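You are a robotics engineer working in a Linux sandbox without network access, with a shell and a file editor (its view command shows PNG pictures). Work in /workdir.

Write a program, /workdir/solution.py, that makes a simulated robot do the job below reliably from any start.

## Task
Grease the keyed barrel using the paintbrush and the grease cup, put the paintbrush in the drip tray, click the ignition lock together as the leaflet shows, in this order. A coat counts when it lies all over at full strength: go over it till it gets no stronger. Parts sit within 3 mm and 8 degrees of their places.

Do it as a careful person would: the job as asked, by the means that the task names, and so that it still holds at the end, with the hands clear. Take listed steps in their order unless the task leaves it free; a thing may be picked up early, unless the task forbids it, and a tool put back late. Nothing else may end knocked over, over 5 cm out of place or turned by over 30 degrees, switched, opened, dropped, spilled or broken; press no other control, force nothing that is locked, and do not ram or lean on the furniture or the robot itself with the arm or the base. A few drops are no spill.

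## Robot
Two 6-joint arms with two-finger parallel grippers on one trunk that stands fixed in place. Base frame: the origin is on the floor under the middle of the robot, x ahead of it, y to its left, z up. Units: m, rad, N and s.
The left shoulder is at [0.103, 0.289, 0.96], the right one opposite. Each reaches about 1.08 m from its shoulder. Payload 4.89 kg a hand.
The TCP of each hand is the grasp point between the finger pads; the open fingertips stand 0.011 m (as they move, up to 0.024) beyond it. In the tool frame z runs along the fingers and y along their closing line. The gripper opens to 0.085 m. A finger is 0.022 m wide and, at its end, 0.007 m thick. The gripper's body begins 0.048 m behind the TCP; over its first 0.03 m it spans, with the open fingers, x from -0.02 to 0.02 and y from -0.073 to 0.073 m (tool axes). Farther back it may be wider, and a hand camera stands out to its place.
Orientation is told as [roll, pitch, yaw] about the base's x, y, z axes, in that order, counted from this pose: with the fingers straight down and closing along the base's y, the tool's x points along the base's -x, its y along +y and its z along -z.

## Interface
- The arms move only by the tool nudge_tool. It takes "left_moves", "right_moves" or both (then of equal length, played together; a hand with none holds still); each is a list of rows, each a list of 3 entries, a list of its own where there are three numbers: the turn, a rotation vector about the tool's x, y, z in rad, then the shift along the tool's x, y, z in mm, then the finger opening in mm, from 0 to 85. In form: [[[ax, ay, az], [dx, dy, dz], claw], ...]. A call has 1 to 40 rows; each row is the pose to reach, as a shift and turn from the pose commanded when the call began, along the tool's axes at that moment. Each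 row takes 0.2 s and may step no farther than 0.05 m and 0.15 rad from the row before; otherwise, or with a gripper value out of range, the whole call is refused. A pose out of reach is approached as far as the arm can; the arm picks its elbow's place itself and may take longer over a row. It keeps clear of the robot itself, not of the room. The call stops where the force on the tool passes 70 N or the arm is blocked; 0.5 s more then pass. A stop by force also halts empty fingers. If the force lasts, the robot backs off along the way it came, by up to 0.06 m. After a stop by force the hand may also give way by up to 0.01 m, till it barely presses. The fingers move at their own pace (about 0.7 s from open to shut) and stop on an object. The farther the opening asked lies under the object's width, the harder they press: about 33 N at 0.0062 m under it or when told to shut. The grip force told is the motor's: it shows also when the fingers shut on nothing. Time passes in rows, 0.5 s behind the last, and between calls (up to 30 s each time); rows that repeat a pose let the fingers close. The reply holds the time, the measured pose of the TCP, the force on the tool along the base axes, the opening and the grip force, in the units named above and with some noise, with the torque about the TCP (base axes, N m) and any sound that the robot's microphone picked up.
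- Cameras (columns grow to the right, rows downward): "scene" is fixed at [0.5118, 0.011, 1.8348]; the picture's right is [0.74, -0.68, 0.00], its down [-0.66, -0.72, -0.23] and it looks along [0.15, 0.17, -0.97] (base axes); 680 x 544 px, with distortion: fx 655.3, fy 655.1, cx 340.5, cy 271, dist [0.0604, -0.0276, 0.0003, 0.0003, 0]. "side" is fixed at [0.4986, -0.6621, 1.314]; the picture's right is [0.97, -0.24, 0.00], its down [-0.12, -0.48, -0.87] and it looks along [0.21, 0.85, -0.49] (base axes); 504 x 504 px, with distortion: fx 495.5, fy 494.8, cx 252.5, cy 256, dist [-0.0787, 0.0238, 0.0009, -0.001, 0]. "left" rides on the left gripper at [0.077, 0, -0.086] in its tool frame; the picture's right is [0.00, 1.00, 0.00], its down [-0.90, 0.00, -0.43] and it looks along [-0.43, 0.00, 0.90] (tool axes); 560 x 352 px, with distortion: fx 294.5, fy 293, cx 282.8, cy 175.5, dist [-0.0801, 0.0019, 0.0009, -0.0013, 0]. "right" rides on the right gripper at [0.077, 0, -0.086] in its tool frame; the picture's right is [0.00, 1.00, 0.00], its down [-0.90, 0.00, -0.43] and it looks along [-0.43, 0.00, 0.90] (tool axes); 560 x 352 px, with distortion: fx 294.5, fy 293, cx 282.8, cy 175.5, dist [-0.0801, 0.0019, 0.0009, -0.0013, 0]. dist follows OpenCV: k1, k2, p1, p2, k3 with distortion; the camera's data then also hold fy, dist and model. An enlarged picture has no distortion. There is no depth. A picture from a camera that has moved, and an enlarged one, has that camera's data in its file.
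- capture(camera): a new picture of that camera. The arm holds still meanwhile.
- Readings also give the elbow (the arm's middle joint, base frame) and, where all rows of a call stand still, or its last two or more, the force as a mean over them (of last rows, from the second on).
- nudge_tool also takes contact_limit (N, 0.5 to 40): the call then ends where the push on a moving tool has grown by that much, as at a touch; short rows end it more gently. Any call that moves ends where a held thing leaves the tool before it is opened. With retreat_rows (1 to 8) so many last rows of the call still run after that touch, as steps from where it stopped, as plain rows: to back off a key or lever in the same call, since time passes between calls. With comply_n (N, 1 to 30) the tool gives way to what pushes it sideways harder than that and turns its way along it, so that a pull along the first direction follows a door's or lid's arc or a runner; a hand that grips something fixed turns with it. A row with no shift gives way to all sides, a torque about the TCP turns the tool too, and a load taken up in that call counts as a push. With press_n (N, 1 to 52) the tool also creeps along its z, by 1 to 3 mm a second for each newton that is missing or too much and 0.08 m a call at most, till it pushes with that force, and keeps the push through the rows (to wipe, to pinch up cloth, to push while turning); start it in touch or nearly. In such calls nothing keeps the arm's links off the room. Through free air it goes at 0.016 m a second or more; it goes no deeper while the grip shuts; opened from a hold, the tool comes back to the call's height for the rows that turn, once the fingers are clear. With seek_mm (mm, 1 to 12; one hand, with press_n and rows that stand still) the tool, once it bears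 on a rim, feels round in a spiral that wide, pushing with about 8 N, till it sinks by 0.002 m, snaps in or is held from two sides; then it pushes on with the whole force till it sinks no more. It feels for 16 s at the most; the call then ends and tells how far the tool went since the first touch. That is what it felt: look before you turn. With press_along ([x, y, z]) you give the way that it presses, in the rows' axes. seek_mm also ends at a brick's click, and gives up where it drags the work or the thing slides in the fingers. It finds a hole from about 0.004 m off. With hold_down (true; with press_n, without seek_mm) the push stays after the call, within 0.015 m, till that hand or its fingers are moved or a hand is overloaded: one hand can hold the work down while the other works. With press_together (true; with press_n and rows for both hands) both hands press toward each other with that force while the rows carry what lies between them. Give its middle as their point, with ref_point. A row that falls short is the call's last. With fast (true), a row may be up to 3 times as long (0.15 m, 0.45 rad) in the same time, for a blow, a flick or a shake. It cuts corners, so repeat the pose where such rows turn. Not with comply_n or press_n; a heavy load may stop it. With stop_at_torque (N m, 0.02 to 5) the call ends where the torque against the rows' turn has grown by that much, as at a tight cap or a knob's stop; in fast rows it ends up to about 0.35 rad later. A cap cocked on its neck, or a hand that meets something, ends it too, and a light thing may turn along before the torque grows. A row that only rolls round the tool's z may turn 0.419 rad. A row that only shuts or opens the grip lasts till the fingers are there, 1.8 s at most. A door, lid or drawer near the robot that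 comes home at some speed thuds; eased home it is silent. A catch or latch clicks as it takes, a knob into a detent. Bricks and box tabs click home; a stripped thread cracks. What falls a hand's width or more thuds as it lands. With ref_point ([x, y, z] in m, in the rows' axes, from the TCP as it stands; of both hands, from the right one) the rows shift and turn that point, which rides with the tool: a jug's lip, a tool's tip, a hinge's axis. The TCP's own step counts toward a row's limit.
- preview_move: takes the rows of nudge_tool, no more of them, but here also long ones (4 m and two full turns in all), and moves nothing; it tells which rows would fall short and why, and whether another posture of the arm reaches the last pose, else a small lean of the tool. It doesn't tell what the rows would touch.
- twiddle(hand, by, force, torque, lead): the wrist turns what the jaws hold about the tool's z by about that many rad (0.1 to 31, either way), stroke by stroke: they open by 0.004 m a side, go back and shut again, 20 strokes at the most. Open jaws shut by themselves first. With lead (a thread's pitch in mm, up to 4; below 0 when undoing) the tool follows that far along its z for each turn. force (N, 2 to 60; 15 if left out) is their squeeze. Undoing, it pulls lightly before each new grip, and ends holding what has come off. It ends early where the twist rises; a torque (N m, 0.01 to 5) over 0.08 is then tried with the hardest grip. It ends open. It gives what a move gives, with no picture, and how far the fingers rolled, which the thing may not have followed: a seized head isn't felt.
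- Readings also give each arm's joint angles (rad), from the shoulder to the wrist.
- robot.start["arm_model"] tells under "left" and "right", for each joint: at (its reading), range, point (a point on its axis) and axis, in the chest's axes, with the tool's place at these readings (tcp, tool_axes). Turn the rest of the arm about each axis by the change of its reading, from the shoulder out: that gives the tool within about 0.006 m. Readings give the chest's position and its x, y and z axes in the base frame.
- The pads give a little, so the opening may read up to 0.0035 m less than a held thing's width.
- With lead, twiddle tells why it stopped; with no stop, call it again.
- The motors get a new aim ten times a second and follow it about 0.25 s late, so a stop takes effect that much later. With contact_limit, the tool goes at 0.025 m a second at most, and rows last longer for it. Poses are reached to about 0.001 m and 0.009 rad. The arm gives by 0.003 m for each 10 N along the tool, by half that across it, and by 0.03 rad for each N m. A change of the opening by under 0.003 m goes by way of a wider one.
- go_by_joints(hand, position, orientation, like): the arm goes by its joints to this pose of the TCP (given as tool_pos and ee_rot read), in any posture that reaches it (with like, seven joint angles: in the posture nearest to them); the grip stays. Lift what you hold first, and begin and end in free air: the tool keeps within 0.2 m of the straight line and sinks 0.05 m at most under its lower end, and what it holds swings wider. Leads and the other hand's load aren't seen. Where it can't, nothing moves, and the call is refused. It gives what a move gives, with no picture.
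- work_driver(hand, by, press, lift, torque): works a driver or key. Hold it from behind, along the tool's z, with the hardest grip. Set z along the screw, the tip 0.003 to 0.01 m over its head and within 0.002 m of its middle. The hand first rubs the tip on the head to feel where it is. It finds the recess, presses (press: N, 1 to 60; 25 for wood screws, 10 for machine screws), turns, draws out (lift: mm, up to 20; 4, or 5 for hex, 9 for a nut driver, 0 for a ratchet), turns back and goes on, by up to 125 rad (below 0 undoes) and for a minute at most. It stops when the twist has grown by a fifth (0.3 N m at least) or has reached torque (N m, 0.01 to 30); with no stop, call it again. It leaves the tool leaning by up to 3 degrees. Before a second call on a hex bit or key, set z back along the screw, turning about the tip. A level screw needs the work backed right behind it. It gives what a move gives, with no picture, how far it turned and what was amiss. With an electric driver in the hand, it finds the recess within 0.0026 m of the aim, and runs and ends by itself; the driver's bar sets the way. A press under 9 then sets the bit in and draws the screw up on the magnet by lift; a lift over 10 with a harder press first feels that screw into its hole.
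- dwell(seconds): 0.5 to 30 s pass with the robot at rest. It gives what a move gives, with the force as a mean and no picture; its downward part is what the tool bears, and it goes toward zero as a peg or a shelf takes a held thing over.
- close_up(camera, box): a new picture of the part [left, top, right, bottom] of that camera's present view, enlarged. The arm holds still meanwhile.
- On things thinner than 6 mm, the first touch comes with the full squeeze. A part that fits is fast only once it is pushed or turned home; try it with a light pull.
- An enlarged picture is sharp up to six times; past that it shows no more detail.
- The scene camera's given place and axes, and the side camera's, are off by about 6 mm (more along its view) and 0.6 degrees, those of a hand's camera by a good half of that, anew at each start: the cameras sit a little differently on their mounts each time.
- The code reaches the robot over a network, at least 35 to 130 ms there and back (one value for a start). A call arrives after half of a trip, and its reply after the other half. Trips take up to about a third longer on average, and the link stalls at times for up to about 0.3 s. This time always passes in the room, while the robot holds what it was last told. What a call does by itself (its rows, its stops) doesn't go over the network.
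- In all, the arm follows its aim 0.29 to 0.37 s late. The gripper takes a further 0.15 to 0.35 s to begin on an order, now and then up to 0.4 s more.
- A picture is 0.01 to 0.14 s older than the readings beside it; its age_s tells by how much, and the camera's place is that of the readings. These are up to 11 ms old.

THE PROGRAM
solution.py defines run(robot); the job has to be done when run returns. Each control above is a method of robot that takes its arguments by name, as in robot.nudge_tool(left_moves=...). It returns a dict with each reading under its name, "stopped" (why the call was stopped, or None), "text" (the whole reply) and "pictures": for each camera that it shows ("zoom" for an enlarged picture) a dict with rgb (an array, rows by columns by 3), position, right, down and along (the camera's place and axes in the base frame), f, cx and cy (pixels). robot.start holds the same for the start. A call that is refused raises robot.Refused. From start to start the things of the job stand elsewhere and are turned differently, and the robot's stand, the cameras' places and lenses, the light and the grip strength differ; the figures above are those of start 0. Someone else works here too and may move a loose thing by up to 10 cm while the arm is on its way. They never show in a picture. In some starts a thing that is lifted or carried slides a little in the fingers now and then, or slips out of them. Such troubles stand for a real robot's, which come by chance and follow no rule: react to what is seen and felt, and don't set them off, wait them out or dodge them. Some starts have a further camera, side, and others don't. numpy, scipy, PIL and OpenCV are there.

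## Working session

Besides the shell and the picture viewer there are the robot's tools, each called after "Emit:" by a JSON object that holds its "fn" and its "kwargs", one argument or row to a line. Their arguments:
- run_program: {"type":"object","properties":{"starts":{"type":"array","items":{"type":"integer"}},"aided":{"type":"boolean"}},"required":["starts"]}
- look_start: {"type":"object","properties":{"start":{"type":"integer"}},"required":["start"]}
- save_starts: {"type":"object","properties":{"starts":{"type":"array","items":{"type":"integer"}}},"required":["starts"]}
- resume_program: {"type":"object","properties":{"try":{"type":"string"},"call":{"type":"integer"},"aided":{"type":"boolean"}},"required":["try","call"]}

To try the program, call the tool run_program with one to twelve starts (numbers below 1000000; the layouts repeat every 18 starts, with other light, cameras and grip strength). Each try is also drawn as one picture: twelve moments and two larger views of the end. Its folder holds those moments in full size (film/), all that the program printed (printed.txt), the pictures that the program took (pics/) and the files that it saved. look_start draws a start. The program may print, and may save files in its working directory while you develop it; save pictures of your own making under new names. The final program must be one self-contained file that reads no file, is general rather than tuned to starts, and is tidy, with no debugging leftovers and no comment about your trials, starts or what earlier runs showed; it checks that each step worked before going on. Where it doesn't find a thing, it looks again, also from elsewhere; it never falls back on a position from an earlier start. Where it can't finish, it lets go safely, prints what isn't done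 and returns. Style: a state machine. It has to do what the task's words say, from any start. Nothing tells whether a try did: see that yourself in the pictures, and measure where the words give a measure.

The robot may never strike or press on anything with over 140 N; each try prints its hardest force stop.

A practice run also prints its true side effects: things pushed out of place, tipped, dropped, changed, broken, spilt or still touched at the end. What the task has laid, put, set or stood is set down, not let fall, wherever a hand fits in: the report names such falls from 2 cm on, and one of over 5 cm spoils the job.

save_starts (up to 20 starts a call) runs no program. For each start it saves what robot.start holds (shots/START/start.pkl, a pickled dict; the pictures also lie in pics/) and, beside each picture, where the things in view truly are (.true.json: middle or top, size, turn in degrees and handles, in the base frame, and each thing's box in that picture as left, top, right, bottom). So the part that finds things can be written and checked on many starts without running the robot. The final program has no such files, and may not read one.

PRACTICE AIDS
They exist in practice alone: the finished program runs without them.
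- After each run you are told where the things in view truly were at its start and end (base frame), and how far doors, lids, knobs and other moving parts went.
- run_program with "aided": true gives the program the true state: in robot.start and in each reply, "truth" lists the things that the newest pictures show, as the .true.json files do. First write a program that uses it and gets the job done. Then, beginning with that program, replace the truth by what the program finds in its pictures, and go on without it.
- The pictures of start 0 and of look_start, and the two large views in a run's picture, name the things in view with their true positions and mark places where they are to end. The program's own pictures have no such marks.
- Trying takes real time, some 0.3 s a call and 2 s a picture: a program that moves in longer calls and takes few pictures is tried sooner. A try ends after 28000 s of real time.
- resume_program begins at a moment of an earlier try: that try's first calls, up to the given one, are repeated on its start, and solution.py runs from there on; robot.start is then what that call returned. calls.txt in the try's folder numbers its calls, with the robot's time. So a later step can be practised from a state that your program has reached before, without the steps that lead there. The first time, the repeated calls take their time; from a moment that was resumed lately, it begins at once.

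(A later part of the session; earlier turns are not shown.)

View /workdir/tmp/coats042_last.png

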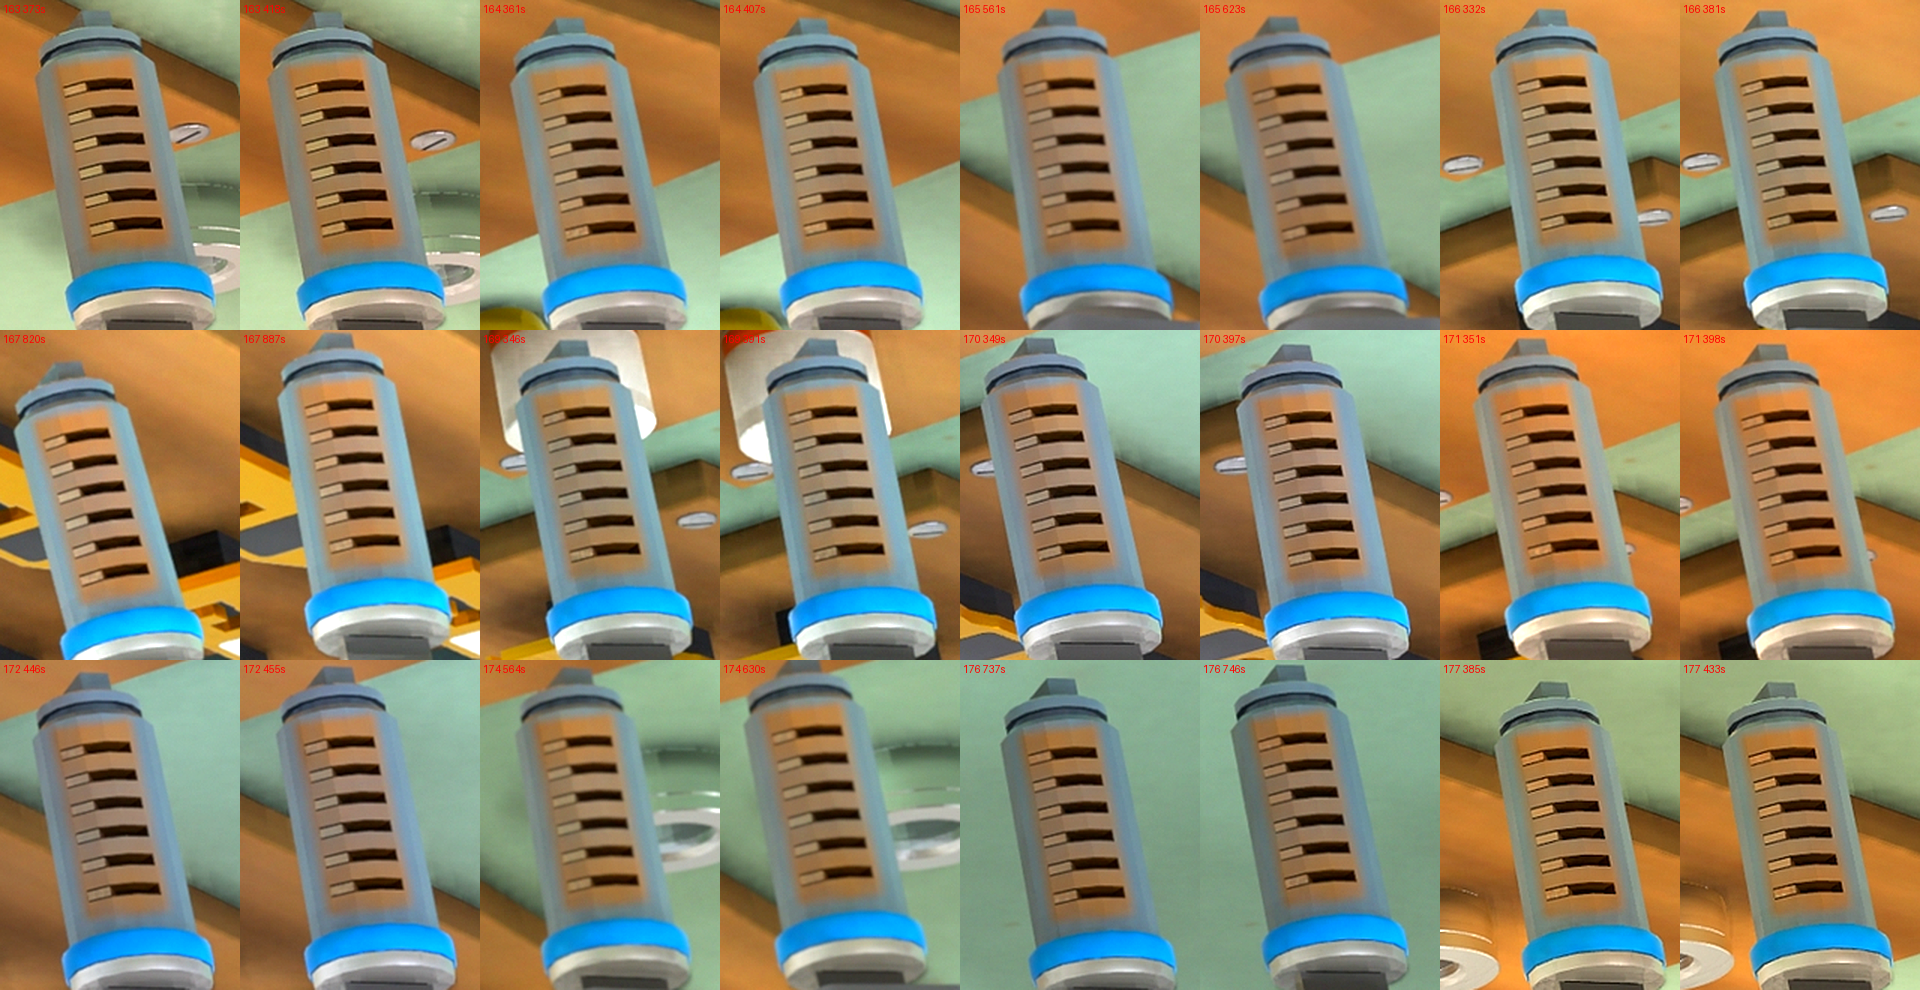

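View /workdir/tmp/ends042.png

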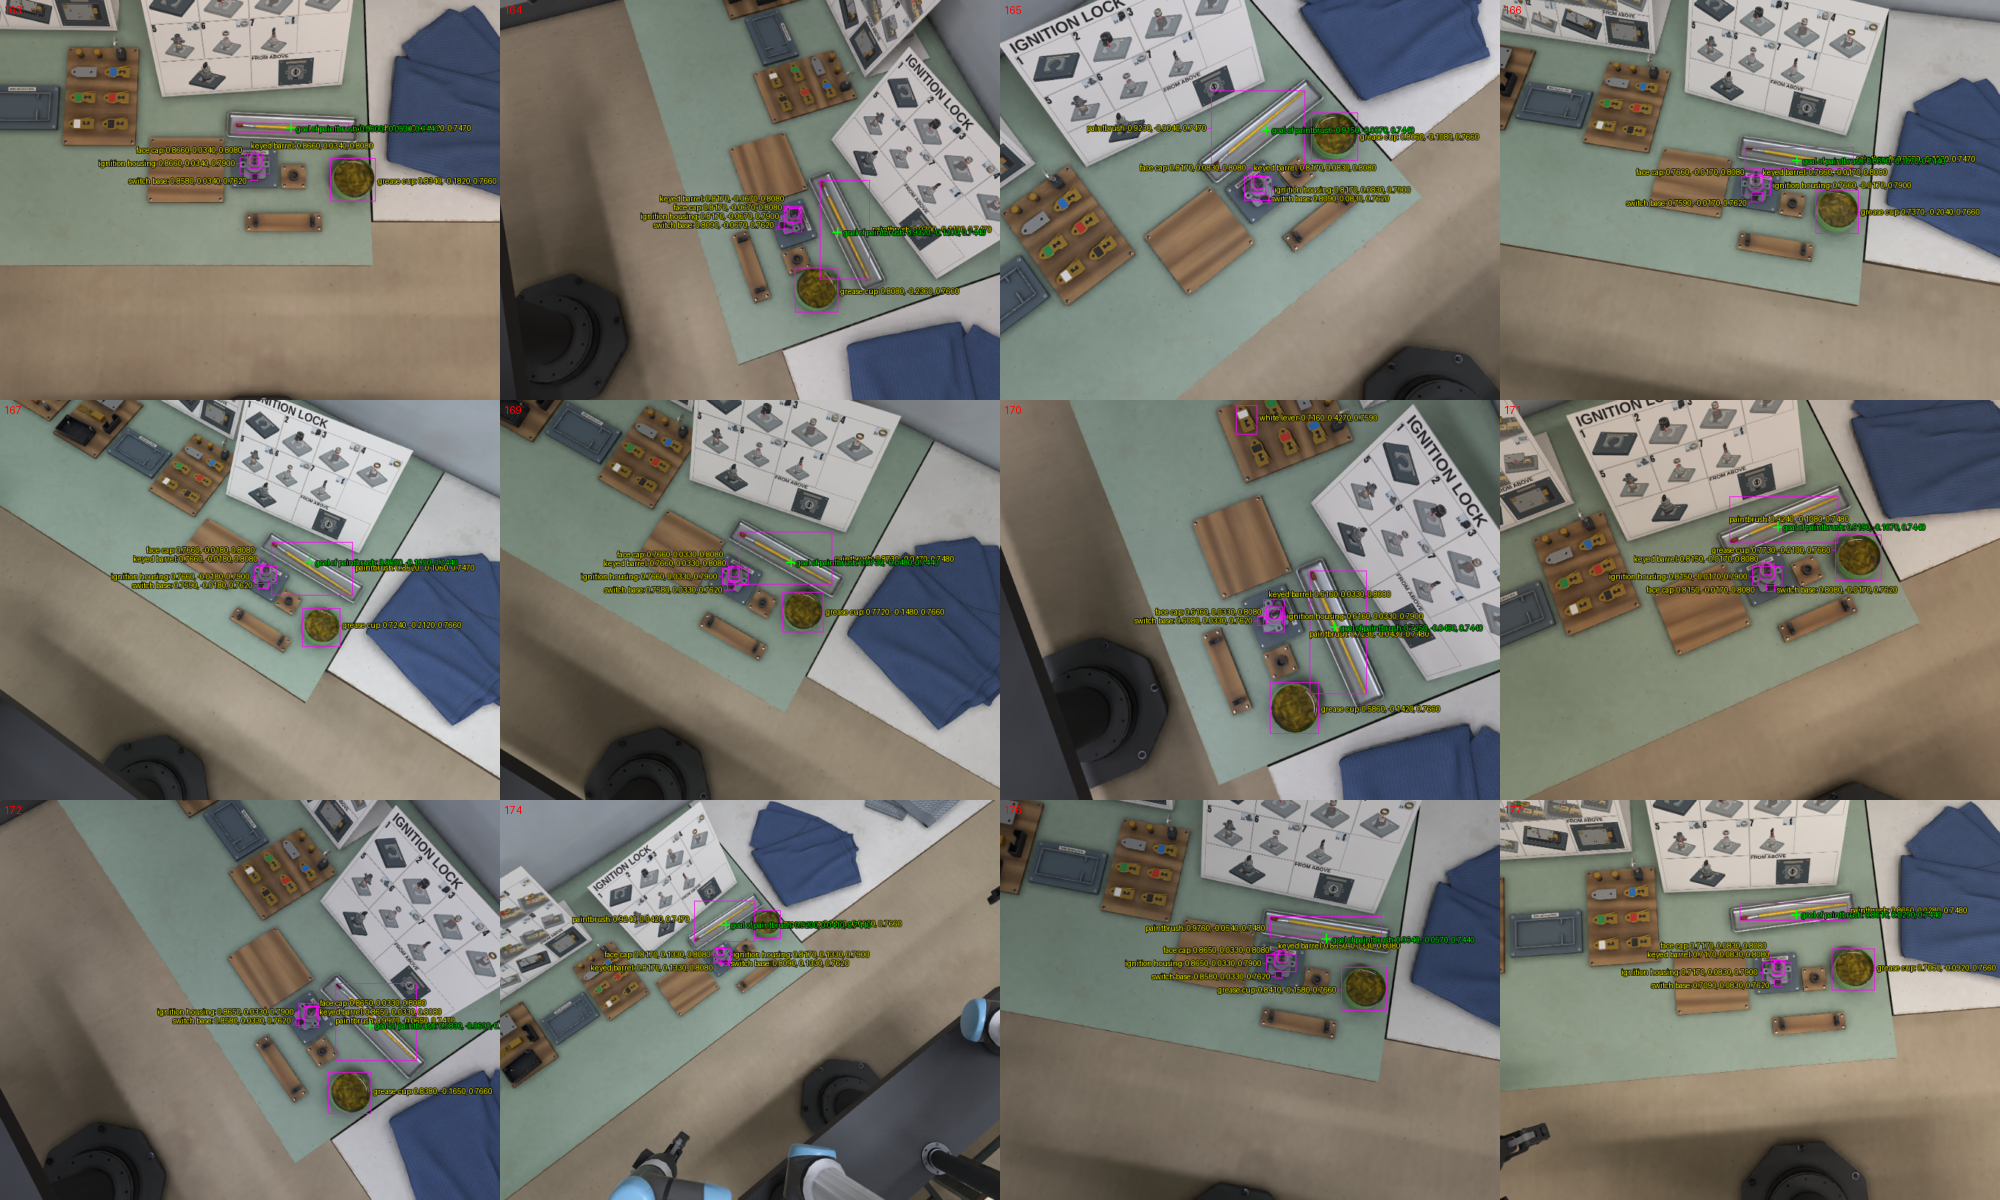

